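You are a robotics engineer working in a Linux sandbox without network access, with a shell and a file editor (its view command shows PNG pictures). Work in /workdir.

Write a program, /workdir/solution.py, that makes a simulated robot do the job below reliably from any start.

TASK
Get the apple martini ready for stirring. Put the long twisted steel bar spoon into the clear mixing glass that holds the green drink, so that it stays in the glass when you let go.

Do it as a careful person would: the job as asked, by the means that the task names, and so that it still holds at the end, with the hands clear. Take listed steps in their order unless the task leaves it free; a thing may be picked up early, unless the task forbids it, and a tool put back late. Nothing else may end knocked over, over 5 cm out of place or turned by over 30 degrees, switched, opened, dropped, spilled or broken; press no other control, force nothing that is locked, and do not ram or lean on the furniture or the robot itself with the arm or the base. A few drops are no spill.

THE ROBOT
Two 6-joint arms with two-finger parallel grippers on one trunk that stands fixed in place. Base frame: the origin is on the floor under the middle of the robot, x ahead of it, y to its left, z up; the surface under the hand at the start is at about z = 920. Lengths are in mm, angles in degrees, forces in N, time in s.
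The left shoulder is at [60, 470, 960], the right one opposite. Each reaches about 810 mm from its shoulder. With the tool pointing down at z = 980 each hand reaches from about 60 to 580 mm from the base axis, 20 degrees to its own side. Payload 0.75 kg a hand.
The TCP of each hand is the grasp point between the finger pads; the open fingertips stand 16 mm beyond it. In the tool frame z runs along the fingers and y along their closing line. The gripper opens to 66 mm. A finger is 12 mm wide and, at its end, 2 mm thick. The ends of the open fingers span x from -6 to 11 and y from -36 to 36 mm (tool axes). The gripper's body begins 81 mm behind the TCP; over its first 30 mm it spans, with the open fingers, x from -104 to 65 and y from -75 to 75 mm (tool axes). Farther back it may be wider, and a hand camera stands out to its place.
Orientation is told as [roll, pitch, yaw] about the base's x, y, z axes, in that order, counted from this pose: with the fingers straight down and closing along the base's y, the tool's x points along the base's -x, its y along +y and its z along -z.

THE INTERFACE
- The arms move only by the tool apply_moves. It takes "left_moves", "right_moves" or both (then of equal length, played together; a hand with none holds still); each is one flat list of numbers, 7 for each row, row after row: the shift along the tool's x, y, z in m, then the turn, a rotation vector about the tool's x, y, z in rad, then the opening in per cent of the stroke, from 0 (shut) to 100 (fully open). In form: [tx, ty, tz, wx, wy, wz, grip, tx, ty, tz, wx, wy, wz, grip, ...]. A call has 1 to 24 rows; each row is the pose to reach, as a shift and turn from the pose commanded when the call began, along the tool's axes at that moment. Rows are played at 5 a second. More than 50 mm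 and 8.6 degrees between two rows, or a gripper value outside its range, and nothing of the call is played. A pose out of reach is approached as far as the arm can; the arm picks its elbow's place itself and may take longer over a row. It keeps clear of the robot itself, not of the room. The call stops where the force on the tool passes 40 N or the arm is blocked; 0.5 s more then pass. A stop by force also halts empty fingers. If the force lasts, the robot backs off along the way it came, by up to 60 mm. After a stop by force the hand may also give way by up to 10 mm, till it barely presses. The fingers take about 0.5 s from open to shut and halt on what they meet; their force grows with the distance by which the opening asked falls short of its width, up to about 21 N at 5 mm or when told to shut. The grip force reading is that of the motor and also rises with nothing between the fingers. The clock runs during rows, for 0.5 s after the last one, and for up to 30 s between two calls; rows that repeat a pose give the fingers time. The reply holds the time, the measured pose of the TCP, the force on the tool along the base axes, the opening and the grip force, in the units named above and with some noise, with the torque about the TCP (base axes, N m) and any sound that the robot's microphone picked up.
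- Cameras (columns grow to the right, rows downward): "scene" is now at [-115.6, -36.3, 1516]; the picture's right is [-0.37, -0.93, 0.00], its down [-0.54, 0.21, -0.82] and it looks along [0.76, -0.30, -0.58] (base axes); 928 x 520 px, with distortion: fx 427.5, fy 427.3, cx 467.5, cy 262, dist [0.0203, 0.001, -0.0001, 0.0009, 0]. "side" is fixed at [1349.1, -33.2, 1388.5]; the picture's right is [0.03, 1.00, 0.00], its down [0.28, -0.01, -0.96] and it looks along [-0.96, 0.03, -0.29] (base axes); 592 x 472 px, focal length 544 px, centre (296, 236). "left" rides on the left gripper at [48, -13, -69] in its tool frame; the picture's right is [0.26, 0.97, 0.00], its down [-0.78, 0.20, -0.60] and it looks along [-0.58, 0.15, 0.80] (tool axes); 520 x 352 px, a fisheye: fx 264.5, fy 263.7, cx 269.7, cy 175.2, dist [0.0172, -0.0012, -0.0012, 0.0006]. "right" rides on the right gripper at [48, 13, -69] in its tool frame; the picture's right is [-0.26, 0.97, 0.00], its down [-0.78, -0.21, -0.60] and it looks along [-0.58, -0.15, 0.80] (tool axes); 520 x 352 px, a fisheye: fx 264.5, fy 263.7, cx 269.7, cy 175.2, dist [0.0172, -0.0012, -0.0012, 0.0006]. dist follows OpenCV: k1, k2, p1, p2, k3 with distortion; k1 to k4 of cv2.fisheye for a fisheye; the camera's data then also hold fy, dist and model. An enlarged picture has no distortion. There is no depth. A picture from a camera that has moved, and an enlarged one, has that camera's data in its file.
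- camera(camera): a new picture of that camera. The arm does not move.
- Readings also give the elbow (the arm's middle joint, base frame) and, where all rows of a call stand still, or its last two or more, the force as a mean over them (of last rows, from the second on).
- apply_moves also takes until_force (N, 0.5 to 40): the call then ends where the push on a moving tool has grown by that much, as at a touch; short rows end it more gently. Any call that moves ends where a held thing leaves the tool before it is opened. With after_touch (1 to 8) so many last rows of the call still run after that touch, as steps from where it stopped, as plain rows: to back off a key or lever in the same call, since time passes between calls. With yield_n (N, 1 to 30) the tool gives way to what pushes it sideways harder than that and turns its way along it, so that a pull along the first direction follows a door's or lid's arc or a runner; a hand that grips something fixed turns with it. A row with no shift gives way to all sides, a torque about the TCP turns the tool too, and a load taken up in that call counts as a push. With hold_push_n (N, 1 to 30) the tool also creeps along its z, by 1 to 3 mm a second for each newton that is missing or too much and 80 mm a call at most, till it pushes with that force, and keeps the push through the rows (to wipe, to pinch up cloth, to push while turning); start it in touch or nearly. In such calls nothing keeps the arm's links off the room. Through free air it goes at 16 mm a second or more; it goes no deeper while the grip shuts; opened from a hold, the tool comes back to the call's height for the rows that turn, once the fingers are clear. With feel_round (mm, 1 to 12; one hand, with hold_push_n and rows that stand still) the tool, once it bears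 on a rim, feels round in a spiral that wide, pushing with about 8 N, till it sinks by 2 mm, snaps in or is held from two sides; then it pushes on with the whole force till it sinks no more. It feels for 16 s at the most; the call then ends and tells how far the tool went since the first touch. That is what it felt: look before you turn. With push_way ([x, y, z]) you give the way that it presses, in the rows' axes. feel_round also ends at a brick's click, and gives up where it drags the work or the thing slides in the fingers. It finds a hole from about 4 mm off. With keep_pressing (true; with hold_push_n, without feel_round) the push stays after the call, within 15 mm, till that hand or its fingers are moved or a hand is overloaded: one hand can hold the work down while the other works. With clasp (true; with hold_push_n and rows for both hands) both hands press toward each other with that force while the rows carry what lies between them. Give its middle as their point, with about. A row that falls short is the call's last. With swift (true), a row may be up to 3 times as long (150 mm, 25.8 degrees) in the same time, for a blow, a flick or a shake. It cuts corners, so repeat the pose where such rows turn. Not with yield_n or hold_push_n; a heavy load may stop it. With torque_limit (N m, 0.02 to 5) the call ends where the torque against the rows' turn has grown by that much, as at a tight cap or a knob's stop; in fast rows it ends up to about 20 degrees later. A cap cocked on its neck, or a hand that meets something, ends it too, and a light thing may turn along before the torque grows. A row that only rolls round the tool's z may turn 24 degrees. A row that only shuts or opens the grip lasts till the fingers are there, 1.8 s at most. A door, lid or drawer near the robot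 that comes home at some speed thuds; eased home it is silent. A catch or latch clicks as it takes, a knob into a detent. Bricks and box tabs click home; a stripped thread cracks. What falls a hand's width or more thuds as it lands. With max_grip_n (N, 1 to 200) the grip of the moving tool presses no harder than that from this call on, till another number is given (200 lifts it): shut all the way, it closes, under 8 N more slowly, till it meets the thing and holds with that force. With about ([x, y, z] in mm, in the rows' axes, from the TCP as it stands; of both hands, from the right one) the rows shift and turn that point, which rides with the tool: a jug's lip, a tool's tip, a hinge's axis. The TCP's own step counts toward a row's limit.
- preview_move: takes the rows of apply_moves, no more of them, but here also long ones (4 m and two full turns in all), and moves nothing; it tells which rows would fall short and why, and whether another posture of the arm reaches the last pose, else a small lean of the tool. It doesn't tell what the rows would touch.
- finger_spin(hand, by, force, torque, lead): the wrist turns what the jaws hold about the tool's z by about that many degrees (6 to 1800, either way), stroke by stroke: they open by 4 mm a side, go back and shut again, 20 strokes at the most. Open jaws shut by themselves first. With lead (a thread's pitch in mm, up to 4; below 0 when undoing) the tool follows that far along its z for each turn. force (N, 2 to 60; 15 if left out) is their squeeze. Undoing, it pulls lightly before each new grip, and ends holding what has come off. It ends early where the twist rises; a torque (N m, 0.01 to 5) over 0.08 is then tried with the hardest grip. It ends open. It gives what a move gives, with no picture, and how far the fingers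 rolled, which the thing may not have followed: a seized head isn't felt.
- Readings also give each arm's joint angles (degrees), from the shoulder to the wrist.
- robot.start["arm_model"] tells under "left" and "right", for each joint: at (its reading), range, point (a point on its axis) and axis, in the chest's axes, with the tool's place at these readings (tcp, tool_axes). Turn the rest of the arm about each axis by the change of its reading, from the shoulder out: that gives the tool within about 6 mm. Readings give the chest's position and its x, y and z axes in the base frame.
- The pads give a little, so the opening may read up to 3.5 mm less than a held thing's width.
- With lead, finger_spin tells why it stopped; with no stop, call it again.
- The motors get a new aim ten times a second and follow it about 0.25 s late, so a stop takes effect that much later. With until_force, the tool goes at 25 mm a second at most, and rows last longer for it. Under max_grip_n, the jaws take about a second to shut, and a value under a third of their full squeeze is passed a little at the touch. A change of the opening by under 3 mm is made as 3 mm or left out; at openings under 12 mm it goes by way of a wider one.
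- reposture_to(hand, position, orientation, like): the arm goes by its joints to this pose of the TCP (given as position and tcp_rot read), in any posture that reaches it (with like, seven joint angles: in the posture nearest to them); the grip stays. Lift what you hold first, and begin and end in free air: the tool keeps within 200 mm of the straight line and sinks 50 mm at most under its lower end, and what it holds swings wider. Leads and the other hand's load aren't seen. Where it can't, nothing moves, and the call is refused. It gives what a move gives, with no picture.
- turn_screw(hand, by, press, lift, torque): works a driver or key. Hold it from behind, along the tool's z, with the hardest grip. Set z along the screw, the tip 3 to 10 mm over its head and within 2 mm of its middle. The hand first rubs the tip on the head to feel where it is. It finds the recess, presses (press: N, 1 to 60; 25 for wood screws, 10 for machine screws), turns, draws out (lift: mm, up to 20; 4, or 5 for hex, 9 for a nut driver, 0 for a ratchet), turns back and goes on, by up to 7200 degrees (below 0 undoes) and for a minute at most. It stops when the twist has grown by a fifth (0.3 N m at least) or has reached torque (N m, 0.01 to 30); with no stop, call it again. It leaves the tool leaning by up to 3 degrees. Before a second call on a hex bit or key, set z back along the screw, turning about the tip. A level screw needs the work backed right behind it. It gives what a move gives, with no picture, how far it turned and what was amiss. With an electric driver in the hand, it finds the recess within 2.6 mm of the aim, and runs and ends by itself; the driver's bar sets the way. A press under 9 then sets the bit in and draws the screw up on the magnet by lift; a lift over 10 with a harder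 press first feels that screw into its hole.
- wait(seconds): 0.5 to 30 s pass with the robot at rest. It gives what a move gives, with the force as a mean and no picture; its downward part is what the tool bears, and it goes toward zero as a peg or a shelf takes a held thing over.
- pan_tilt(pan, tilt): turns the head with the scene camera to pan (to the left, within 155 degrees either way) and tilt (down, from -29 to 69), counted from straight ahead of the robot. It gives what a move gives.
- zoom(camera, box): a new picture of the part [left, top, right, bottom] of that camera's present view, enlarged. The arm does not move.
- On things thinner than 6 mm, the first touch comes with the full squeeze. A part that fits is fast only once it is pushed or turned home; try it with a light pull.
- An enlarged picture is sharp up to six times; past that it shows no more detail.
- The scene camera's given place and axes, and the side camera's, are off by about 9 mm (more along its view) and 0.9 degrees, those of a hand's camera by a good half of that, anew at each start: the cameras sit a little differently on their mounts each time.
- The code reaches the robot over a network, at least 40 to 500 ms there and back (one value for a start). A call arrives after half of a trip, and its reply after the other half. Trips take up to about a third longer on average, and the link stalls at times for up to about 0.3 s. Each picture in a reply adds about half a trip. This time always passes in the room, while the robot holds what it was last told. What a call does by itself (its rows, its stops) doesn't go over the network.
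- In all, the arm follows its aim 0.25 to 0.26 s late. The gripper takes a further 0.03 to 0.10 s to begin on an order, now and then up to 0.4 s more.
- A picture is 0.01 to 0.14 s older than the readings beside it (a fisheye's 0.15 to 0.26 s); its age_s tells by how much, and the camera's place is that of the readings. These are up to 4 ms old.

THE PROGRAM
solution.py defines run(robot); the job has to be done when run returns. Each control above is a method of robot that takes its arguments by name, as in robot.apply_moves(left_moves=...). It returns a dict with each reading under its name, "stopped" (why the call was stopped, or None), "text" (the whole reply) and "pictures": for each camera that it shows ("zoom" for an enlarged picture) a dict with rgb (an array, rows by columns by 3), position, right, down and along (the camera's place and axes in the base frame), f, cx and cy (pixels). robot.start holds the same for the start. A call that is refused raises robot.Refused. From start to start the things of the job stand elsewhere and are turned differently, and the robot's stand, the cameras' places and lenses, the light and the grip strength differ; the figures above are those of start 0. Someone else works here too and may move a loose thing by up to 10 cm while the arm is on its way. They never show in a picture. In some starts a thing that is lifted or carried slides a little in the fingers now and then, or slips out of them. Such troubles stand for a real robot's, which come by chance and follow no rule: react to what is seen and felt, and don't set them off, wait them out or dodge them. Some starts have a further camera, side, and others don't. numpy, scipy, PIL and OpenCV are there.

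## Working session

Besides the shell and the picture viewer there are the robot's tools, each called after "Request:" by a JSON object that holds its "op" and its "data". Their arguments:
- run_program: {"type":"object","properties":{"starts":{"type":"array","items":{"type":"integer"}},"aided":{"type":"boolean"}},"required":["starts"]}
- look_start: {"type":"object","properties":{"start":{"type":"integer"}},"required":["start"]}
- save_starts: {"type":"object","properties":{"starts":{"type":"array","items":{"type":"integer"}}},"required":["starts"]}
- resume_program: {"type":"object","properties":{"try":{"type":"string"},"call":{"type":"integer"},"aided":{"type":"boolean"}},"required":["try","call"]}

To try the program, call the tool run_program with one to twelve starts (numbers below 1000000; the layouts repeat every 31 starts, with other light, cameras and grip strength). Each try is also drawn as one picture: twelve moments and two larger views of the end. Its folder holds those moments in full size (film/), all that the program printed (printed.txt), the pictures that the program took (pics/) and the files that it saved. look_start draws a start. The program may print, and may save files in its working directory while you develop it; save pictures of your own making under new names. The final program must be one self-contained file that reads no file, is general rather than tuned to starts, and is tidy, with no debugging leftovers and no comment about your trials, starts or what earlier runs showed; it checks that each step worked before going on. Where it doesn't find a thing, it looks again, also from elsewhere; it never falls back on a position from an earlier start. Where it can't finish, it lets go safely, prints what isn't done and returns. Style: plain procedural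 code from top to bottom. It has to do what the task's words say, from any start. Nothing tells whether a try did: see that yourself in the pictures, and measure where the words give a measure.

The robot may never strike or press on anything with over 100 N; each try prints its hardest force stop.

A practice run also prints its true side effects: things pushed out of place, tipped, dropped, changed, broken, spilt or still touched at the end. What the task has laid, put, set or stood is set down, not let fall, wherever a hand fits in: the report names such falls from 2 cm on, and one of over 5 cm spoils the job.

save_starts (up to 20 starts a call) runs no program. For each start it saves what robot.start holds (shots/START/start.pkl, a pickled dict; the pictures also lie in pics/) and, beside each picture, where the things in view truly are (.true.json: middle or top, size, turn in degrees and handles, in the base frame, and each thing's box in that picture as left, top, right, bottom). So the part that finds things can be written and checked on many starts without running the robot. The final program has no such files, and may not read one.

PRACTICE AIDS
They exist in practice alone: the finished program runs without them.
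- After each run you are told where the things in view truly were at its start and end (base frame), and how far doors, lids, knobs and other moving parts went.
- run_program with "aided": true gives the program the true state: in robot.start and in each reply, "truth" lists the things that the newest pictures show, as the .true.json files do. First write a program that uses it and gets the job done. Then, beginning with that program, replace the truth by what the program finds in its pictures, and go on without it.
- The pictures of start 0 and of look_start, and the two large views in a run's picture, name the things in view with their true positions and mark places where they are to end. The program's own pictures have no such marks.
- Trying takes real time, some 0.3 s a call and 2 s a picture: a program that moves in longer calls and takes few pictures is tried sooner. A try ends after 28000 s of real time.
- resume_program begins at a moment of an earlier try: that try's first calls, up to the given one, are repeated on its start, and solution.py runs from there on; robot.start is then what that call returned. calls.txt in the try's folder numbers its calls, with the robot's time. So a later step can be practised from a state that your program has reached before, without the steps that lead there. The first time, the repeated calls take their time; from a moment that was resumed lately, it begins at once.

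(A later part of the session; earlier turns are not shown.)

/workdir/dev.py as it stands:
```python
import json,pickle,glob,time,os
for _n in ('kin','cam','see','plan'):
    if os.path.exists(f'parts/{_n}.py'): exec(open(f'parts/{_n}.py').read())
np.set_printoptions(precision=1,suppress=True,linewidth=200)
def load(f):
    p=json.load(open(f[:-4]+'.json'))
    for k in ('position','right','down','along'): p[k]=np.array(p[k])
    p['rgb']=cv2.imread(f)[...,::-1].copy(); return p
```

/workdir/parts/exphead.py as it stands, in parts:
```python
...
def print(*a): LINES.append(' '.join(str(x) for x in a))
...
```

```bash
cd /workdir; for s in 22 1 7 10 24 28 9 16; do echo == $s; cut -c1-125 runs/008_start$s/log.txt; echo; done
```

```text
== 22
180 0.25 z939 (-0/0/0 d-1,0 o2.9) (-5/5/7 d-0,0 o2.9) (-12/12/18 d-0,-0 o2.9) (-6/6/9 d1,0 o2.9)
moved
180 0.25 z939 (0/1/2 d0,0 o2.9) (-5/5/9 d0,-0 o2.9) (-13/10/16 d-0,2 o2.9) (-7/4/9 d0,2 o2.9)
180 1 z939 (-0/0/1 d-0,1 o2.9) (-6/21/21 d-5,18 o3.2) (-13/17/17 d-7,21 o2.9) (-7/23/23 d-7,21 o2.9)
150 1 z941 (-0/0/1 d-0,2 o2.9) (-5/5/8 d-0,2 o2.9) (-11/11/18 d-1,2 o2.9) (-6/6/10 d-0,2 o2.9)
A move stopped early: stopped in row 10 (left hand): the held thing left the tool; the commanded pose is now the measured one
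150 0.25 z941 (-0/0/1 d-0,2 o2.9) (-4/0/0 d-25,46 o0.0) (-11/0/0 d-74,129 o0.0) (-7/0/0 d-43,75 o0.0)
180 0.25 z939 (-0/1/6 d-1,-0 o2.9) (-4/3/13 d-0,-0 o2.9) (-9/4/21 d-1,2 o2.9) (-5/3/14 d-1,2 o2.9)
180 1 z939 (0/1/2 d-0,0 o2.9) (-3/3/10 d-0,0 o2.9) (-8/8/20 d-0,-0 o2.9) (-4/4/12 d0,-0 o2.9)

== 1
180 0.25 z933 (1/0/0 d1,-6 o3.0) (-5/6/7 d1,-6 o3.0) (-13/14/17 d2,-7 o3.0) (-7/7/8 d2,-6 o3.0)
180 1 z933 (1/0/1 d2,-5 o3.0) (-5/6/6 d2,-7 o3.0) (-13/14/16 d2,-7 o3.0) (-7/7/8 d2,-6 o3.0)
180 0.25 z933 (1/0/0 d3,-5 o3.0) (-5/5/7 d3,-6 o3.0) (-13/14/17 d4,-7 o3.0) (-7/7/9 d3,-6 o3.0)
180 1 z933 (0/0/0 d1,-5 o3.0) (-5/1/4 d0,-3 o3.0) (-13/10/13 d0,-3 o3.0) (-7/2/5 d1,-2 o3.0)
150 1 z931 (1/0/2 d4,-6 o3.0) (-5/6/6 d4,-7 o3.0) (-13/14/16 d5,-8 o3.0) (-6/7/8 d4,-7 o3.0)
150 0.25 z931 (1/0/2 d2,-6 o3.0) (-5/5/6 d2,-8 o3.0) (-14/12/14 d1,-6 o3.0) (-7/5/6 d1,-5 o3.0)
180 0.25 z933 (0/0/1 d-0,-5 o3.0) (-6/2/4 d0,-4 o3.0) (-14/10/13 d0,-5 o3.0) (-7/3/5 d0,-4 o3.0)
180 1 z933 (1/0/0 d2,-5 o3.0) (-5/6/7 d3,-6 o3.0) (-13/14/16 d3,-7 o3.0) (-7/7/9 d2,-7 o3.0)

== 7
180 0.25 z932 (-0/0/0 d1,-7 o3.2) (-1/3/8 d1,-6 o3.0) (-2/2/17 d1,-8 o3.0) (-1/3/10 d1,-5 o3.0)
180 1 z932 (0/0/1 d1,-6 o3.2) (-1/2/8 d0,-9 o3.0) (-4/6/18 d1,-11 o3.0) (-2/3/10 d0,-9 o3.0)
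180 0.25 z932 (0/1/2 d2,-7 o3.2) (-2/3/9 d1,-9 o3.0) (-6/9/19 d2,-12 o3.0) (-3/5/11 d1,-9 o3.0)
A move stopped early: stopped in row 1 (left hand): the held thing left the tool; the commanded pose is now the measured one
180 1 z931 (-0/0/1 d1,-7 o3.2) (-3/20/20 d-3,6 o4.6) (-3/0/0 d-28,52 o0.0) (-3/0/0 d-28,52 o0.0)
150 1 z928 (0/2/18 d5,-10 o3.0) (-3/4/13 d7,-12 o3.0) (-8/9/10 d7,-14 o3.0) (-4/6/12 d6,-11 o3.0)
A move stopped early: stopped in row 11 (left hand): the held thing left the tool; the commanded pose is now the measured one
150 0.25 z928 (0/1/9 d5,-10 o3.2) (-3/0/0 d-19,37 o0.0) (-10/0/0 d-64,120 o0.0) (-5/0/0 d-32,61 o0.0)
A move stopped early: stopped in row 9 (left hand): the held thing left the tool; the commanded pose is now the measured one
180 0.25 z931 (0/1/1 d2,-7 o3.0) (-4/0/0 d-11,39 o0.0) (-12/0/0 d-44,132 o0.0) (-6/0/0 d-20,71 o0.0)
180 1 z932 (1/1/6 d3,-7 o3.2) (-5/6/6 d3,-9 o3.0) (-13/14/14 d5,-11 o3.0) (-6/7/8 d4,-10 o3.0)

== 10
180 0.25 z936 (-0/0/0 d1,-2 o2.7) (0/2/8 d1,-1 o2.7) (1/3/18 d1,0 o2.7) (0/2/9 d1,-0 o2.7)
moved
180 0.25 z936 (-0/1/2 d1,-2 o2.7) (1/2/6 d0,-1 o2.7) (1/3/16 d0,0 o2.7) (0/2/8 d0,-1 o2.7)
180 1 z936 (0/0/0 d1,-2 o2.7) (1/2/8 d0,-2 o2.7) (1/3/18 d1,-0 o2.7) (1/2/10 d0,-1 o2.7)
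150 1 z935 (-0/1/2 d1,-3 o2.7) (1/2/6 d0,-1 o2.7) (1/3/16 d-0,-1 o2.7) (1/2/7 d0,-2 o2.7)
150 0.25 z935 (-0/0/0 d-0,-3 o2.7) (1/2/8 d-0,-2 o2.7) (2/4/19 d-0,-1 o2.7) (1/2/10 d-0,-2 o2.7)
180 0.25 z936 (-0/0/1 d1,-2 o2.7) (1/2/8 d0,-1 o2.7) (2/4/18 d-0,-0 o2.7) (1/3/9 d0,-0 o2.7)
180 1 z936 (-0/0/0 d-0,-2 o2.7) (1/2/8 d0,-1 o2.7) (3/5/18 d0,0 o2.7) (1/3/10 d1,-0 o2.7)

== 24
180 0.25 z937 (0/0/1 d0,-1 o3.0) (2/2/6 d-0,-0 o3.0) (3/5/16 d0,-0 o3.0) (2/3/8 d0,-1 o3.0)
180 1 z937 (-0/0/1 d0,-1 o3.0) (1/2/5 d1,-1 o3.0) (3/5/15 d1,0 o3.0) (2/3/7 d1,-0 o3.0)
180 0.25 z937 (-0/2/21 d1,-1 o3.0) (1/8/17 d0,2 o3.0) (3/9/10 d1,3 o3.0) (2/8/15 d1,3 o3.0)
180 1 z937 (-0/0/2 d-0,-1 o3.0) (1/17/17 d-5,18 o3.4) (3/21/21 d-5,21 o3.0) (1/21/21 d-6,21 o3.0)
A move stopped early: stopped in row 3 (right hand): the held thing left the tool; the commanded pose is now the measured one
150 1 z938 (-0/0/1 d1,-0 o3.0) (1/0/0 d-23,53 o0.0) (2/0/0 d-49,130 o0.0) (1/0/0 d-32,73 o0.0)
A move stopped early: stopped in row 11 (right hand): the held thing left the tool; the commanded pose is now the measured on
150 0.25 z938 (-0/1/2 d-0,-1 o3.0) (1/0/0 d-24,49 o0.0) (3/0/0 d-49,127 o0.0) (1/0/0 d-32,67 o0.0)
A move stopped early: stopped in row 1 (right hand): the held thing left the tool; the commanded pose is now the measured one
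180 0.25 z937 (-0/1/5 d1,-0 o3.0) (1/10/10 d-2,13 o3.0) (1/0/0 d-18,53 o0.0) (1/0/0 d-18,53 o0.0)
180 1 z937 (-0/1/2 d1,-1 o3.0) (1/2/5 d1,-1 o3.0) (1/58/61 d-22,34 o3.1) (1/30/67 d-7,21 o3.0)

== 28
180 0.25 z938 (-0/1/2 d-0,-0 o3.1) (-3/3/9 d-0,0 o3.1) (-8/7/19 d-0,1 o3.1) (-4/4/11 d-0,0 o3.1)
180 1 z938 (0/0/0 d1,-0 o3.1) (-2/2/7 d1,1 o3.1) (-6/6/17 d-1,1 o3.1) (-3/3/9 d0,0 o3.1)
180 0.25 z938 (-0/0/1 d1,0 o3.1) (-2/1/6 d0,1 o3.1) (-5/4/16 d-1,1 o3.1) (-2/2/8 d-1,1 o3.1)
180 1 z938 (0/0/1 d1,0 o3.1) (-1/1/7 d-0,1 o3.1) (-3/3/18 d-1,1 o3.1) (-2/1/9 d-1,0 o3.1)
150 1 z939 (-0/0/1 d-1,1 o3.1) (-0/1/7 d-1,2 o3.1) (-1/2/17 d-2,2 o3.1) (-1/1/10 d-1,2 o3.1)
150 0.25 z939 (-0/0/1 d-0,2 o3.1) (0/2/7 d-1,2 o3.1) (1/4/17 d-1,2 o3.1) (0/2/9 d-0,2 o3.1)
180 0.25 z938 (-0/1/1 d-0,-0 o3.1) (1/3/7 d-1,0 o3.1) (2/6/17 d-1,0 o3.1) (1/4/9 d-0,0 o3.1)
180 1 z938 (-0/1/1 d-0,-0 o3.1) (1/3/7 d-1,1 o3.1) (3/7/16 d-2,1 o3.1) (2/5/9 d-0,1 o3.1)

== 9
180 0.25 z936 (0/0/0 d2,-3 o3.0) (-6/6/7 d1,-2 o3.0) (-14/15/17 d1,-2 o3.0) (-7/7/9 d2,-2 o3.0)
180 1 z936 (0/0/0 d1,-3 o3.0) (-6/6/7 d1,-2 o3.0) (-13/14/17 d2,-3 o3.0) (-7/7/8 d2,-3 o3.0)
180 0.25 z936 (-0/1/2 d1,-2 o3.0) (-6/6/7 d2,-3 o3.0) (-14/14/17 d1,-3 o3.0) (-7/7/8 d1,-3 o3.0)
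180 1 z936 (0/1/2 d1,-3 o3.0) (-5/6/6 d0,-3 o3.0) (-13/13/16 d1,-3 o3.0) (-7/7/7 d1,-3 o3.0)
150 1 z935 (0/0/1 d1,-3 o3.0) (-5/5/6 d1,-3 o3.0) (-13/13/16 d1,-4 o3.0) (-7/7/8 d1,-3 o3.0)
150 0.25 z935 (0/0/1 d2,-3 o3.0) (-5/5/6 d2,-3 o3.0) (-13/13/16 d2,-4 o3.0) (-6/7/8 d2,-3 o3.0)
180 0.25 z936 (0/0/2 d2,-2 o3.0) (-6/6/7 d1,-2 o3.0) (-13/14/17 d2,-3 o3.0) (-7/7/8 d1,-3 o3.0)
180 1 z936 (1/1/2 d1,-3 o3.0) (-5/5/6 d1,-3 o3.0) (-12/13/16 d1,-4 o3.0) (-6/6/7 d1,-3 o3.0)

== 16
180 0.25 z934 (-0/0/1 d0,-4 o3.0) (2/3/7 d-0,-3 o3.0) (5/7/17 d-1,-3 o3.0) (3/4/9 d0,-3 o3.0)
180 1 z934 (-0/1/1 d1,-4 o3.0) (2/3/6 d0,-4 o3.0) (5/7/16 d1,-3 o3.0) (2/4/9 d0,-4 o3.0)
180 0.25 z934 (-0/0/0 d0,-4 o3.0) (2/3/8 d-0,-4 o3.0) (5/7/18 d-1,-2 o3.0) (3/4/10 d-0,-4 o3.0)
180 1 z934 (-0/0/0 d0,-4 o3.0) (2/3/7 d-0,-4 o3.0) (4/6/18 d-1,-3 o3.0) (2/4/10 d0,-4 o3.0)
150 1 z932 (-1/1/2 d2,-5 o3.0) (2/3/5 d2,-5 o3.0) (4/6/15 d2,-5 o3.0) (2/4/8 d2,-5 o3.0)
150 0.25 z932 (-1/1/2 d1,-6 o3.0) (2/3/5 d0,-6 o3.0) (4/6/15 d0,-6 o3.0) (2/3/8 d-0,-5 o3.0)
180 0.25 z934 (-0/1/2 d0,-4 o3.0) (1/3/5 d0,-3 o3.0) (4/5/15 d0,-3 o3.0) (2/3/7 d-0,-3 o3.0)
180 1 z934 (-0/0/1 d-0,-4 o3.0) (1/2/7 d0,-3 o3.0) (3/5/17 d0,-3 o3.0) (2/3/9 d0,-3 o3.0)
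```

```bash
cd /workdir; cat >> dev.py <<'E'
def recs(pat,*tags):
    for f in sorted(glob.glob(f'runs/{pat}/rec.pkl')):
        for r in pickle.load(open(f,'rb')):
            if not tags or r['tag'] in tags:
                r['run']=f.split('/')[1]; yield r
def montage(ims,cols,size,name='v/a.png'):
    ims=[cv2.resize(np.ascontiguousarray(i),size,interpolation=cv2.INTER_AREA) for i in ims]
    while len(ims)%cols: ims.append(ims[0]*0)
    cv2.imwrite(name,np.vstack([np.hstack(ims[i:i+cols]) for i in range(0,len(ims),cols)])[...,::-1])
E
cat > t1.py <<'E'
from dev import *
ims=[]
for s in (1,2,13,17):
    for r in recs(f'006_start{s}','hover_scene','hover_obs','in_scene','in_obs','end_obs'):
        i=r['pic']['rgb']
        if i.shape[1]>600: i=i[:,205:723]
        ims.append(i)
montage(ims,5,(320,320))
E
python3 t1.py
```

```text
(no output)
```

View /workdir/v/a.png

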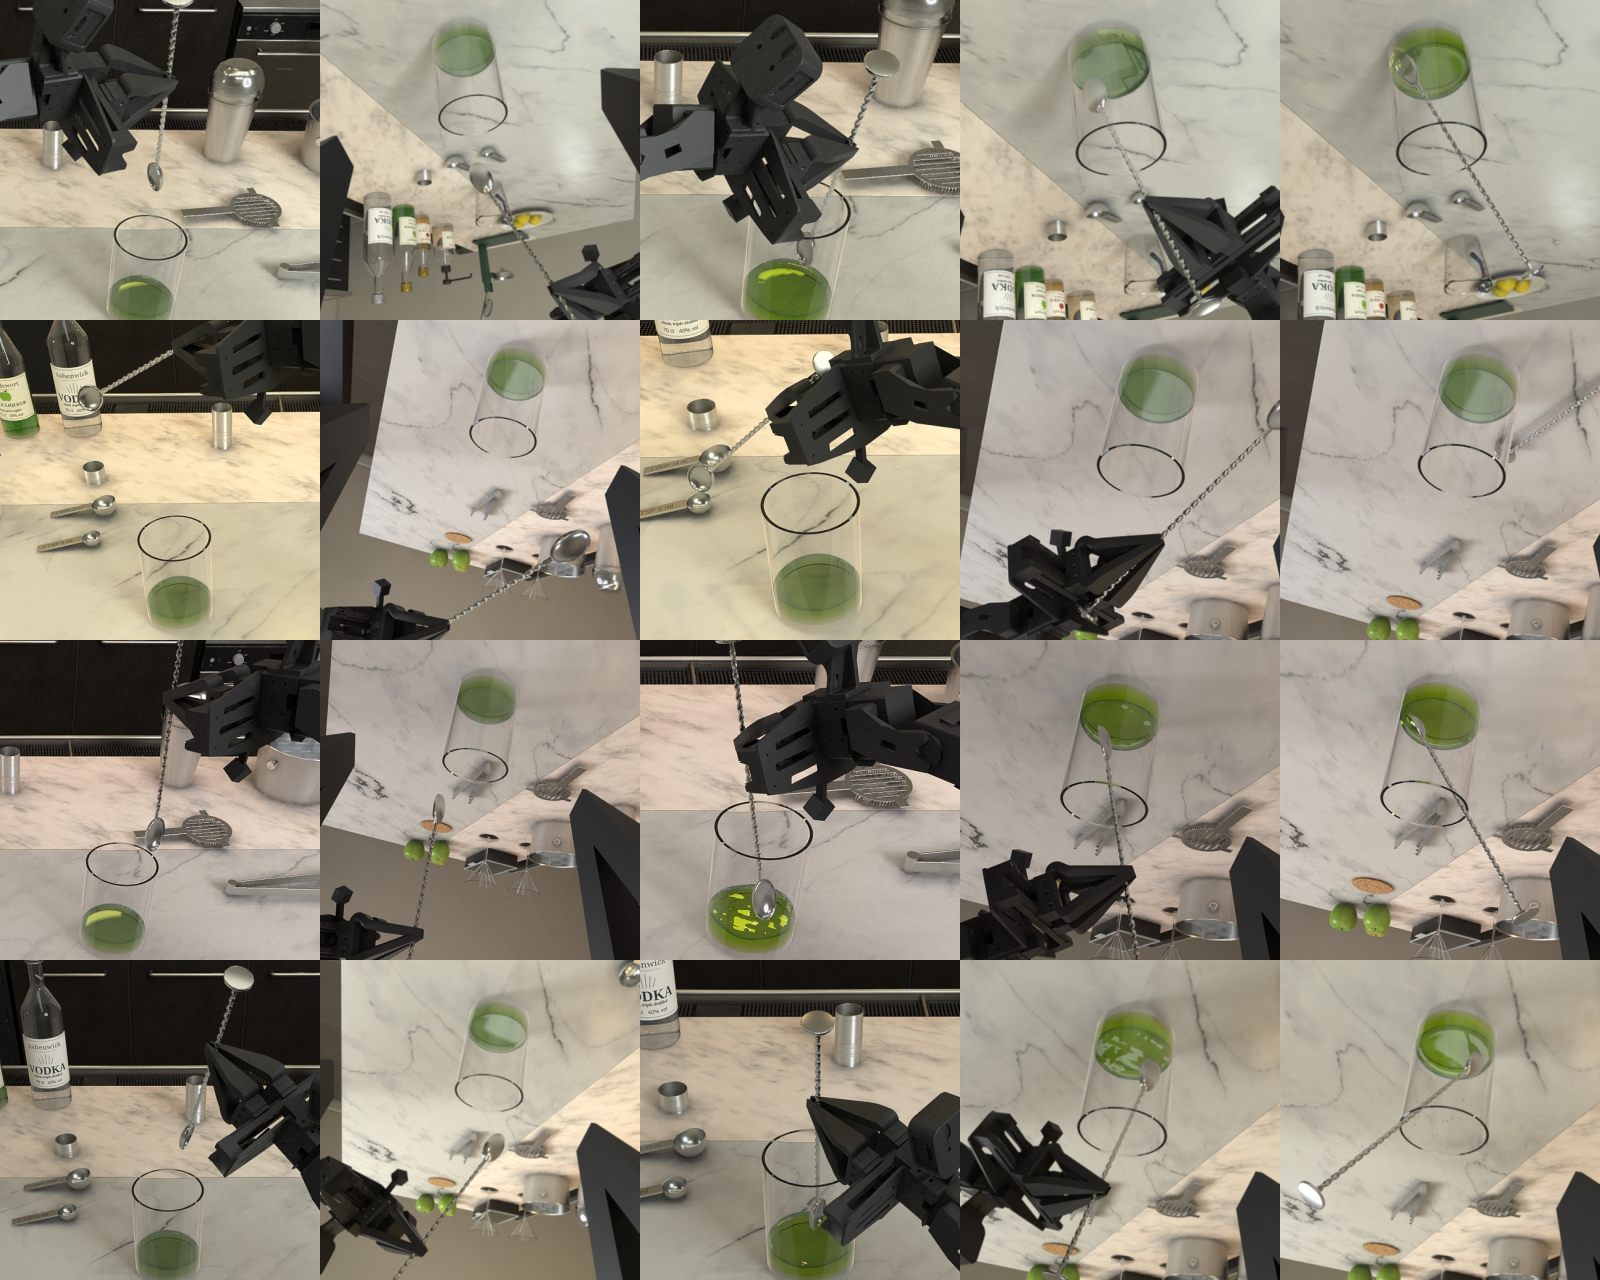

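```bash
cd /workdir; ls; ls runs; cat parts/kin.py parts/cam.py
```

```text
dev.py
parts
pics
runs
shots
solution.py
start0
t1.py
t_plan.py
v
003_start0
004_start3
004_start5
005_start0
005_start3
005_start5
006_start1
006_start11
006_start12
006_start13
006_start17
006_start18
006_start2
006_start22
006_start27
006_start4
006_start6
006_start8
007_start2
007_start22
007_start5
007_start8
008_start1
008_start10
008_start16
008_start22
008_start24
008_start28
008_start7
008_start9
import itertools

import cv2
import numpy as np
from scipy import ndimage, optimize
from scipy.spatial.transform import Rotation

UP = np.array([0.0, 0.0, 1.0])
TOP_Z = 920.0
SHAFT_Z = TOP_Z + 12
SPOON_LENGTH = 274.0
RIM_Z = TOP_Z + 130
RIM_RADIUS = 43.0
FLOOR_Z = TOP_Z + 11

SHOULDER = {"left": np.array([60.0, 470.0, 960.0]), "right": np.array([60.0, -470.0, 960.0])}
UPPER_ARM, FOREARM, HAND = 305.9, 300.0, 200.0
UPPER_ARM_BEND = 11.3
JOINT_LOW = np.array([-170.0, -100.0, 30.0, -165.0, -98.0, -162.0])
JOINT_HIGH = np.array([170.0, 66.0, 165.0, 165.0, 122.0, 162.0])
PINCH = np.array([0.0, 0.0, 6.0])


def unit(v):
    return v / np.linalg.norm(v)


def turn(axis, degrees):
    x, y, z = unit(np.asarray(axis, float))
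    k = np.array([[0, -z, y], [z, 0, -x], [-y, x, 0]])
    a = np.radians(degrees)
    return np.eye(3) + np.sin(a) * k + (1 - np.cos(a)) * k @ k


def heading(degrees):
    return np.array([np.cos(np.radians(degrees)), np.sin(np.radians(degrees)), 0.0])


def bearing(v):
    return np.degrees(np.arctan2(v[1], v[0]))


def angle_between(a, b):
    return np.degrees(np.arccos(np.clip((np.trace(a.T @ b) - 1) / 2, -1, 1)))


def about_y(degrees):
    c, s = np.cos(np.radians(degrees)), np.sin(np.radians(degrees))
    return np.array([[c, 0, s], [0, 1, 0], [-s, 0, c]])


def about_z(degrees):
    c, s = np.cos(np.radians(degrees)), np.sin(np.radians(degrees))
    return np.array([[c, -s, 0], [s, c, 0], [0, 0, 1]])


def pose_of_joints(hand, q):
    swing = about_z(q[0])
    fore = swing @ about_y(q[1] + q[2])
    axes = fore @ about_z(q[3]) @ about_y(q[4]) @ about_z(q[5])
    elbow = SHOULDER[hand] + UPPER_ARM * (swing @ about_y(q[1] + UPPER_ARM_BEND))[:, 2]
    return elbow + FOREARM * fore[:, 2] + HAND * axes[:, 2], axes


def joints_of_pose(hand, place, axes, wrist=1):
    w = place - HAND * axes[:, 2] - SHOULDER[hand]
    reach = np.linalg.norm(w)
    if not 150 < reach < UPPER_ARM + FOREARM:
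        return None
    bend = np.degrees(np.arccos((reach ** 2 - UPPER_ARM ** 2 - FOREARM ** 2) / (2 * UPPER_ARM * FOREARM)))
    rise = np.degrees(np.arccos((reach ** 2 + UPPER_ARM ** 2 - FOREARM ** 2) / (2 * UPPER_ARM * reach)))
    q0 = bearing(w)
    q1 = np.degrees(np.arccos(w[2] / reach)) - rise - UPPER_ARM_BEND
    q2 = bend + UPPER_ARM_BEND
    m = (about_z(q0) @ about_y(q1 + q2)).T @ axes
    q = np.array([q0, q1, q2, bearing(wrist * m[:, 2]), wrist * np.degrees(np.arccos(np.clip(m[2, 2], -1, 1))),
                  bearing(wrist * m[2] * [-1, 1, 1])])
    return q if np.all(q > JOINT_LOW) and np.all(q < JOINT_HIGH) else None


def read_pose(reply, hand):
    roll_pitch_yaw = Rotation.from_euler("xyz", reply[hand + "_tcp_rot"], degrees=True)
    return np.array(reply[hand + "_position"], float), roll_pitch_yaw.as_matrix() @ about_y(180)


def read_joints(reply, hand):
    mirror = -1 if hand == "left" else 1
    return np.delete(np.array(reply[hand + "_joint angles"], float), 2) * [mirror, 1, 1, mirror, 1, mirror]


def carried(hand, q, points_in_tool):
    place, axes = pose_of_joints(hand, q)
    return place + points_in_tool @ axes.T


def best_joints(misfit, q_near):
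    first = np.clip(q_near, JOINT_LOW + 0.1, JOINT_HIGH - 0.1)
    return optimize.least_squares(misfit, first, bounds=(JOINT_LOW, JOINT_HIGH)).x


def joints_near(hand, q_near, point_in_tool, target, axes):
    """Joints close to q_near that bring a point of the tool to the target; the axes give way first."""
    def misfit(q):
        p, r = pose_of_joints(hand, q)
        twist = np.degrees(Rotation.from_matrix(r @ axes.T).as_rotvec())
        return np.concatenate([2 * (p + r @ point_in_tool - target), 0.6 * twist, 0.12 * (q - q_near)])
    return best_joints(misfit, q_near)


def raised(hand, q, points_in_tool, height):
    """The same posture, swung up at the shoulder until all the points are above the height."""
    q = np.array(q, float)
    while q[1] > JOINT_LOW[1]:
        missing = height - carried(hand, q, points_in_tool)[..., 2].min()
        if missing < 0.5:
            break
        q[1] -= missing / 16
    return q


def camera_axes(picture):
    return np.column_stack([picture["right"], picture["down"], picture["along"]])


def project(picture, points):
    local = (np.asarray(points, float) - picture["position"]) @ camera_axes(picture)
    depth = np.maximum(local[..., 2], 1.0)
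    x, y = local[..., 0] / depth, local[..., 1] / depth
    r2 = x * x + y * y
    if picture.get("model") == "fisheye":
        radius = np.sqrt(r2) + 1e-9
        theta = np.arctan(radius)
        scale = theta * np.polyval([*picture["dist"][::-1], 1], theta ** 2) / radius
        x, y = x * scale, y * scale
    elif picture.get("model") == "radial":
        k1, k2, p1, p2, k3 = picture["dist"]
        scale = np.polyval([k3, k2, k1, 1], r2)
        x, y = (x * scale + 2 * p1 * x * y + p2 * (r2 + 2 * x * x),
                y * scale + 2 * p2 * x * y + p1 * (r2 + 2 * y * y))
    return np.stack([picture["f"] * x + picture["cx"], picture.get("fy", picture["f"]) * y + picture["cy"]], -1)


def sample(picture, image, points):
    """The image's values at a grid of points of the room, and where they lie inside it."""
    pixels = project(picture, points).astype(np.float32)
    inside = np.all((pixels >= 0) & (pixels <= np.array(image.shape[1::-1]) - 1), axis=-1)
    return cv2.remap(image, pixels, None, cv2.INTER_LINEAR, borderMode=cv2.BORDER_REPLICATE), inside


def plane_grid(origin, along, across, alongs, acrosses):
    return origin + alongs[None, :, None] * along + acrosses[:, None, None] * across
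```

```bash
cd /workdir; cat parts/plan.py parts/move.py; cat parts/aided.py; cat dev.py
```

```text
# Points on the outside of the hand, in the tool frame.
HAND_HULL = np.array(
    [[x, y, 16] for x in (-8, 8) for y in (-22, 22)]
    + [[x, y, -35] for x in (-20, 20) for y in (-50, 50)]
    + [[x, y, z] for x in (-40, 0, 35, 65) for y in (-75, -38, 0, 38, 75) for z in (-81, -111)]
    + [[55, y, -62] for y in (-25, 25)]
    + [[-104, y, z] for y in (-35, 35) for z in (-81, -140)]
    + [[x, y, z] for x in (-45, 45) for y in (-45, 45) for z in (-160, -220)], float)
LEAN = 18
TRAVEL_Z = RIM_Z + 55


def glass_gap(points, glass):
    beside = np.linalg.norm(points[:, :2] - glass[:2], axis=1) - RIM_RADIUS - 2
    above = points[:, 2] - RIM_Z
    return np.where((beside > 0) & (above > 0), np.hypot(beside, above), np.maximum(beside, above)).min()


def shortfall(value, wanted):
    return max(0.0, wanted - value)


def strain(q):
    """The cost of a stretched elbow, a straight wrist and rolls near their ends."""
    return (0.03 * shortfall(q[2], 46) ** 2 + 0.01 * shortfall(abs(q[4]), 20) ** 2
            + 0.01 * shortfall(145, max(abs(q[3]), abs(q[5]))) ** 2)


def grasp_options(hand, tip, way, glass):
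    """Ways to pinch the lying shaft, best first. The bowl ends up on the tool's +x side."""
    options = []
    for length, angle, roll in itertools.product((180, 195, 210, 225), range(60, 121, 10), range(-24, 25, 6)):
        axes = turn(way, roll) @ np.column_stack([way, np.cross(way, UP), -UP]) @ about_y(90 - angle)
        q = joints_of_pose(hand, tip - length * way - axes @ PINCH, axes)
        if q is None:
            continue
        gap = min(glass_gap(carried(hand, q - [0, lift, 0, 0, 0, 0], HAND_HULL), glass) for lift in (0, 5, 10, 15))
        if gap < 12:
            continue
        cost = (strain(q) + 0.02 * roll ** 2 + 0.003 * (angle - 85) ** 2
                + 0.002 * (length - 180) ** 2 + 0.02 * shortfall(gap, 40) ** 2)
        options.append({"cost": cost, "hand": hand, "q": q, "length": length, "angle": angle, "roll": roll, "gap": gap})
    return sorted(options, key=lambda option: option["cost"])


def best_placing(hand, tip_in_tool, way_in_tool, glass):
    """The posture in which the held spoon stands in the glass, leaning toward the rim, or None."""
    options = []
    outward = bearing(glass - SHOULDER[hand])
    ahead = unit(np.cross(way_in_tool, [0, 1, 0]))
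    held = np.column_stack([way_in_tool, np.cross(ahead, way_in_tool), ahead])
    for facing, leaning in itertools.product(range(-60, 61, 15), range(-120, 121, 30)):
        front, lean = heading(outward + facing), heading(outward + facing + leaning)
        axes = turn(np.cross(UP, lean), LEAN) @ np.column_stack([-UP, np.cross(UP, front), front]) @ held.T
        place = np.append(glass[:2], FLOOR_Z) - 15 * lean - axes @ tip_in_tool
        gap = glass_gap(place + HAND_HULL @ axes.T, glass)
        for wrist in (1, -1):
            q = joints_of_pose(hand, place, axes, wrist) if gap > 12 else None
            if q is not None:
                cost = strain(q) + 0.02 * shortfall(gap, 38) ** 2 + 0.0001 * q[3] ** 2 + 0.0002 * leaning ** 2
                options.append({"cost": cost, "q": q, "lean": lean, "axes": axes, "gap": gap, "how": (facing, leaning)})
    return min(options, key=lambda option: option["cost"], default=None)


def best_grasp(tip, way, glass, hands=("left", "right")):
    """The grasp that, together with its placing, costs least, or None."""
    best, least = None, np.inf
    for hand in hands:
        tried = set()
        for grasp in grasp_options(hand, tip, way, glass):
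            hold = grasp["length"], grasp["angle"]
            if hold in tried or grasp["cost"] > least:
                continue
            tried.add(hold)
            way_in_tool = about_y(grasp["angle"])[:, 2]
            placing = best_placing(hand, PINCH + grasp["length"] * way_in_tool, way_in_tool, glass)
            if placing and grasp["cost"] + placing["cost"] < least:
                best, least = grasp, grasp["cost"] + placing["cost"]
    return best


HOME = np.array([0.0, -19.0, 91.0, 0.0, 108.0, 0.0])


def watching_joints(hand, glass):
    """A posture in which this hand's camera looks at the glass from its own side."""
    side = 1 if hand == "left" else -1
    eye_in_tool, sight_in_tool = np.array([48.0, -13.0 * side, -69.0]), unit(np.array([-0.42, 0.13 * side, 0.9]))
    rim = np.append(glass[:2], RIM_Z)
    eye_wanted = rim + [-110, 370 * side, 270]

    def misfit(q):
        p, r = pose_of_joints(hand, q)
        eye = p + r @ eye_in_tool
        return np.concatenate([0.2 * (eye - eye_wanted), 300 * (unit(rim - eye) - r @ sight_in_tool),
                               [100 * r[2, 1], 0.5 * shortfall(q[2], 50)], 0.03 * (q - HOME)])
    return best_joints(misfit, HOME + [0, 0, -20, -35 * side, -10, 70 * side])


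def new_arm(robot, hand):
    return {"robot": robot, "hand": hand, "reply": robot.start, "aim": read_joints(robot.start, hand), "grip": 100.0}


def joints(arm):
    return read_joints(arm["reply"], arm["hand"])


def play(arm, postures, grips=None):
    """Play joint postures as rows; tell whether all of them ran."""
    steps = list(zip(postures, grips or [arm["grip"]] * len(postures)))
    for first in range(0, len(steps), 24):
        place, axes = pose_of_joints(arm["hand"], arm["aim"])
        rows = []
        for q, grip in steps[first:first + 24]:
            p, r = pose_of_joints(arm["hand"], q)
            rows += [*(axes.T @ (p - place) / 1000), *Rotation.from_matrix(axes.T @ r).as_rotvec(), grip]
            arm["aim"], arm["grip"] = q, grip
        arm["reply"] = arm["robot"].apply_moves(**{arm["hand"] + "_moves": [float(v) for v in rows]})
        if arm["reply"]["stopped"]:
            print("A move stopped early:", arm["reply"]["stopped"])
            arm["aim"] = joints(arm)
            return False
    return True


def follow(arm, waypoints, pace=1.0):
    """Move through joint waypoints; at pace 1 a row is at most 40 mm or 8 degrees."""
    corners = [arm["aim"], *waypoints]
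    path = np.vstack([np.linspace(a, b, 12) for a, b in zip(corners, corners[1:])])
    poses = [pose_of_joints(arm["hand"], q) for q in path]
    effort = [max(np.linalg.norm(a[0] - b[0]) / 40, angle_between(a[1], b[1]) / 8, np.abs(dq).max() / 8, 1e-6)
              for a, b, dq in zip(poses, poses[1:], np.diff(path, axis=0))]
    covered = np.append(0, np.cumsum(effort))
    count = int(1.3 * covered[-1] / pace) + 1
    t = np.arange(1, count + 1) / count
    marks = covered[-1] * (t - 0.3 * np.sin(2 * np.pi * t) / (2 * np.pi))
    return play(arm, list(np.column_stack([np.interp(marks, covered, column) for column in path.T])))


def travel(arm, q, points_in_tool=HAND_HULL, pace=1.0):
    """Go toward a posture with the given points kept above the glass and the low things on the bar."""
    return follow(arm, [raised(arm["hand"], step, points_in_tool, TRAVEL_Z) for step in np.linspace(arm["aim"], q, 12)], pace)


def steer(arm, q, pace=0.4):
    """Move the aim by what the joints lack of the posture, so that their present lag is allowed for."""
    return follow(arm, [arm["aim"] + q - joints(arm)], pace)


def set_grip(arm, grips):
    return play(arm, [arm["aim"]] * len(grips), grips)

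np.set_printoptions(precision=1, suppress=True, linewidth=200)
import pickle
REC=[]
LINES=[]
def print(*a): LINES.append(' '.join(str(x) for x in a))
def things(r): return {x['name']: x for x in r['truth']}
def log(arm, tag):
    h = arm['hand']; R = arm['reply']; t = things(R); p, r = read_pose(R,h)
    print(f"{tag:7s} t={R['time']} p={p} q={joints(arm)} dq={joints(arm)-arm['aim']} F={R[h+'_force']} o={R[h+'_opening']} gf={R[h+'_grasp_force']}",
          [t['bar spoon'][k] for k in ('centre','yaw','tilt','foot_top_z')] if 'bar spoon' in t else None)
def keep(tag, r, arm=None, **kw):
    pic=list(r['pictures'].values())[0]
    REC.append(dict(tag=tag,pic=dict(pic),truth=things(r),hand=arm and arm['hand'],q=None if arm is None else joints(arm),**kw)); return pic
def zoom_on(robot, cam, pic, pts):
    px=project(pic,pts); h,w=pic['rgb'].shape[:2]
    lo=np.clip(px.min(0),0,[w-20,h-20]); hi=np.clip(px.max(0),lo+20,[w,h])
    return robot.zoom(camera=cam, box=[int(v) for v in (*lo,*hi)])
CUBE=np.array(list(itertools.product((-1,1),repeat=3)),float)
def both(robot,tag,arm,other,glass,scene,obs,top,**kw):
    pts=np.vstack([np.append(glass[:2],z)+CUBE*[55,55,0] for z in (930,top)])
    keep(tag+'_scene', zoom_on(robot,'scene',scene,pts), arm, **kw)
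    keep(tag+'_obs', zoom_on(robot,other['hand'],obs,pts), arm, **kw)
def run(robot):
    try: run2(robot)
    finally:
        pickle.dump(REC,open('rec.pkl','wb')); open('log.txt','w').write('\n'.join(LINES))
def run2(robot):
    robot.pan_tilt(pan=0, tilt=42)
    r=robot.camera(camera='scene'); scene=keep('scene',r)
    for box in ([180,200,500,380],[430,200,750,380],[304,200,624,380]): keep('tile',robot.zoom(camera='scene',box=box))
    def state(r):
        t = things(r); sp = t['bar spoon']; way = heading(sp['yaw'])
        return np.array(sp['centre']) + 137*way, way, np.array(t['mixing glass']['centre'])
    tip,way,glass=state(r)
    g = best_grasp(tip, way, glass); hand=g['hand']; print(g)
    arm = new_arm(robot, hand); other=new_arm(robot,'left' if hand=='right' else 'right')
    travel(arm, g['q']); log(arm,'high')
    keep('high',robot.camera(camera=hand),arm)
    keep('highz',robot.zoom(camera=hand,box=[130,0,410,280]),arm)
    r=robot.camera(camera='scene'); keep('scene_high',r,arm)
    if np.linalg.norm(state(r)[0]-tip)+np.linalg.norm(state(r)[2]-glass)>5: print('MOVED',state(r))
    tip,way,glass=state(r); g=best_grasp(tip,way,glass,[hand])
    travel(arm, g['q'])
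    follow(arm,[raised(hand,g['q'],PINCH,SHAFT_Z+70)],0.6); log(arm,'over')
    keep('over',robot.camera(camera=hand),arm)
    keep('overz',robot.zoom(camera=hand,box=[130,0,410,280]),arm)
    r=robot.wait(seconds=1.5)
    if np.linalg.norm(state(r)[0]-tip)+np.linalg.norm(state(r)[2]-glass)>5:
        print('MOVED',state(r)); tip,way,glass=state(r); g=best_grasp(tip,way,glass,[hand])
        if g is None: return
        travel(arm, g['q']); follow(arm,[raised(hand,g['q'],PINCH,SHAFT_Z+70)],0.6); log(arm,'over')
    arm['grip']=58
    steer(arm,raised(hand,g['q'],PINCH,SHAFT_Z+22)); log(arm,'near')
    keep('near',robot.camera(camera=hand),arm)
    for i in range(10):
        z0=carried(hand,joints(arm),PINCH)[2]
        follow(arm,[arm['aim']+[0,.5,0,0,0,0]]); log(arm,'step')
        if z0-carried(hand,joints(arm),PINCH)[2]<1.5: break
    set_grip(arm,[40,25,12,0,0,0]); log(arm,'shut')
    follow(arm,[arm['aim']-[0,8,0,0,0,0]],0.4); log(arm,'lift')
    keep('held',robot.camera(camera=hand),arm)
    w=about_y(g['angle'])[:,2]; T=PINCH+g['length']*w
    def pred():
        p, r = read_pose(arm['reply'],hand); u = r@w
        print('    predicted middle', p + r@(T-137*w), 'yaw', round(bearing(u)), 'tilt', round(np.degrees(np.arcsin(-u[2]))), 'tip',p+r@T)
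    pred()
    pl=best_placing(hand,T,w,glass); print({k:v for k,v in pl.items() if k!='axes'})
    travel(arm,pl['q'],np.vstack([HAND_HULL,T,T-274*w]),0.8); log(arm,'hover'); pred()
    travel(other,watching_joints(other['hand'],glass)); log(other,'watch')
    obs=keep('obs',robot.camera(camera=other['hand']),arm)
    both(robot,'hover',arm,other,glass,scene,obs,1290,T=T,w=w)
    keep('held',robot.camera(camera=hand),arm)
    q=raised(hand,pl['q'],T,RIM_Z+20); q=joints_near(hand,q,T,np.append(glass[:2],RIM_Z+20)-3*pl['lean'],pose_of_joints(hand,q)[1])
    follow(arm,[q],0.4); log(arm,'entry'); pred()
    both(robot,'entry',arm,other,glass,scene,obs,1260,T=T,w=w)
    q=raised(hand,pl['q'],T,FLOOR_Z+25); follow(arm,[q],0.4); log(arm,'in'); pred()
    both(robot,'in',arm,other,glass,scene,obs,1200,T=T,w=w)
    for i in range(5):
        follow(arm,[arm['aim']+[0,.5,0,0,0,0]]); log(arm,'step'); pred()
    set_grip(arm,[14,20,28,36,45,55,60,60]); log(arm,'open')
    p,r=pose_of_joints(hand,arm['aim'])
    follow(arm,[joints_near(hand,arm['aim'],np.zeros(3),p-60*unit(r[:,2]*[1,1,0])+40*UP,r)],0.4); log(arm,'away')
    travel(arm,HOME); log(arm,'end')
    both(robot,'end',arm,other,glass,scene,obs,1200)
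import json,pickle,glob,time,os
for _n in ('kin','cam','see','plan'):
    if os.path.exists(f'parts/{_n}.py'): exec(open(f'parts/{_n}.py').read())
np.set_printoptions(precision=1,suppress=True,linewidth=200)
def load(f):
    p=json.load(open(f[:-4]+'.json'))
    for k in ('position','right','down','along'): p[k]=np.array(p[k])
    p['rgb']=cv2.imread(f)[...,::-1].copy(); return p
def recs(pat,*tags):
    for f in sorted(glob.glob(f'runs/{pat}/rec.pkl')):
        for r in pickle.load(open(f,'rb')):
            if not tags or r['tag'] in tags:
                r['run']=f.split('/')[1]; yield r
def montage(ims,cols,size,name='v/a.png'):
    ims=[cv2.resize(np.ascontiguousarray(i),size,interpolation=cv2.INTER_AREA) for i in ims]
    while len(ims)%cols: ims.append(ims[0]*0)
    cv2.imwrite(name,np.vstack([np.hstack(ims[i:i+cols]) for i in range(0,len(ims),cols)])[...,::-1])
```

```bash
cd /workdir; cat > /tmp/m.py <<'E'
exec(open('dev.py').read())
R=list(recs('006_start13'))
for r in R: print(r['tag'], r['pic']['rgb'].shape, round(r['pic']['f']), list(r['pic'].keys()))
print(R[0]['truth'])
ims=[r['pic']['rgb'] for r in R if r['tag'] in ('scene','tile')]
montage(ims,2,(928,520))
E
python3 /tmp/m.py; nproc; python3 -c "import cv2,scipy,numpy;print(cv2.__version__,scipy.__version__,numpy.__version__)"
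```

```text
scene (520, 928, 3) 388 ['position', 'right', 'down', 'along', 'f', 'cx', 'cy', 'fy', 'dist', 'model', 'age_s', 'rgb']
tile (518, 928, 3) 1119 ['position', 'right', 'down', 'along', 'f', 'cx', 'cy', 'age_s', 'rgb']
tile (518, 928, 3) 1118 ['position', 'right', 'down', 'along', 'f', 'cx', 'cy', 'age_s', 'rgb']
tile (518, 928, 3) 1118 ['position', 'right', 'down', 'along', 'f', 'cx', 'cy', 'age_s', 'rgb']
high (352, 520, 3) 264 ['position', 'right', 'down', 'along', 'f', 'cx', 'cy', 'fy', 'dist', 'model', 'age_s', 'rgb']
highz (520, 520, 3) 374 ['position', 'right', 'down', 'along', 'f', 'cx', 'cy', 'age_s', 'rgb']
scene_high (520, 928, 3) 388 ['position', 'right', 'down', 'along', 'f', 'cx', 'cy', 'fy', 'dist', 'model', 'age_s', 'rgb']
over (352, 520, 3) 264 ['position', 'right', 'down', 'along', 'f', 'cx', 'cy', 'fy', 'dist', 'model', 'age_s', 'rgb']
overz (520, 520, 3) 374 ['position', 'right', 'down', 'along', 'f', 'cx', 'cy', 'age_s', 'rgb']
near (352, 520, 3) 264 ['position', 'right', 'down', 'along', 'f', 'cx', 'cy', 'fy', 'dist', 'model', 'age_s', 'rgb']
held (352, 520, 3) 264 ['position', 'right', 'down', 'along', 'f', 'cx', 'cy', 'fy', 'dist', 'model', 'age_s', 'rgb']
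obs (352, 520, 3) 264 ['position', 'right', 'down', 'along', 'f', 'cx', 'cy', 'fy', 'dist', 'model', 'age_s', 'rgb']
hover_scene (518, 928, 3) 1000 ['position', 'right', 'down', 'along', 'f', 'cx', 'cy', 'age_s', 'rgb']
hover_obs (520, 520, 3) 562 ['position', 'right', 'down', 'along', 'f', 'cx', 'cy', 'age_s', 'rgb']
held (352, 520, 3) 264 ['position', 'right', 'down', 'along', 'f', 'cx', 'cy', 'fy', 'dist', 'model', 'age_s', 'rgb']
entry_scene (518, 928, 3) 1103 ['position', 'right', 'down', 'along', 'f', 'cx', 'cy', 'age_s', 'rgb']
entry_obs (520, 520, 3) 625 ['position', 'right', 'down', 'along', 'f', 'cx', 'cy', 'age_s', 'rgb']
in_scene (518, 928, 3) 1353 ['position', 'right', 'down', 'along', 'f', 'cx', 'cy', 'age_s', 'rgb']
in_obs (520, 520, 3) 748 ['position', 'right', 'down', 'along', 'f', 'cx', 'cy', 'age_s', 'rgb']
end_scene (518, 928, 3) 1353 ['position', 'right', 'down', 'along', 'f', 'cx', 'cy', 'age_s', 'rgb']
end_obs (520, 520, 3) 748 ['position', 'right', 'down', 'along', 'f', 'cx', 'cy', 'age_s', 'rgb']
{'bar spoon': {'name': 'bar spoon', 'centre': [343.0, -232.0, 932.0], 'size': [274.0, 28.0, 26.0], 'yaw': 73.0, 'tilt': 0, 'foot_top_z': [918.0, 946.0]}, 'mixing glass': {'name': 'mixing glass', 'centre': [499.0, -141.0, 985.0], 'size': [90.0, 88.0, 130.0], 'yaw': -119.0, 'tilt': 0, 'foot_top_z': [920.0, 1050.0]}, 'measuring jug': {'name': 'measuring jug', 'centre': [670.0, 423.0, 974.0], 'size': [149.0, 99.0, 108.0], 'yaw': -78.0, 'tilt': 0, 'foot_top_z': [920.0, 1028.0]}}
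2
4.12.0 1.16.1 2.3.5
```

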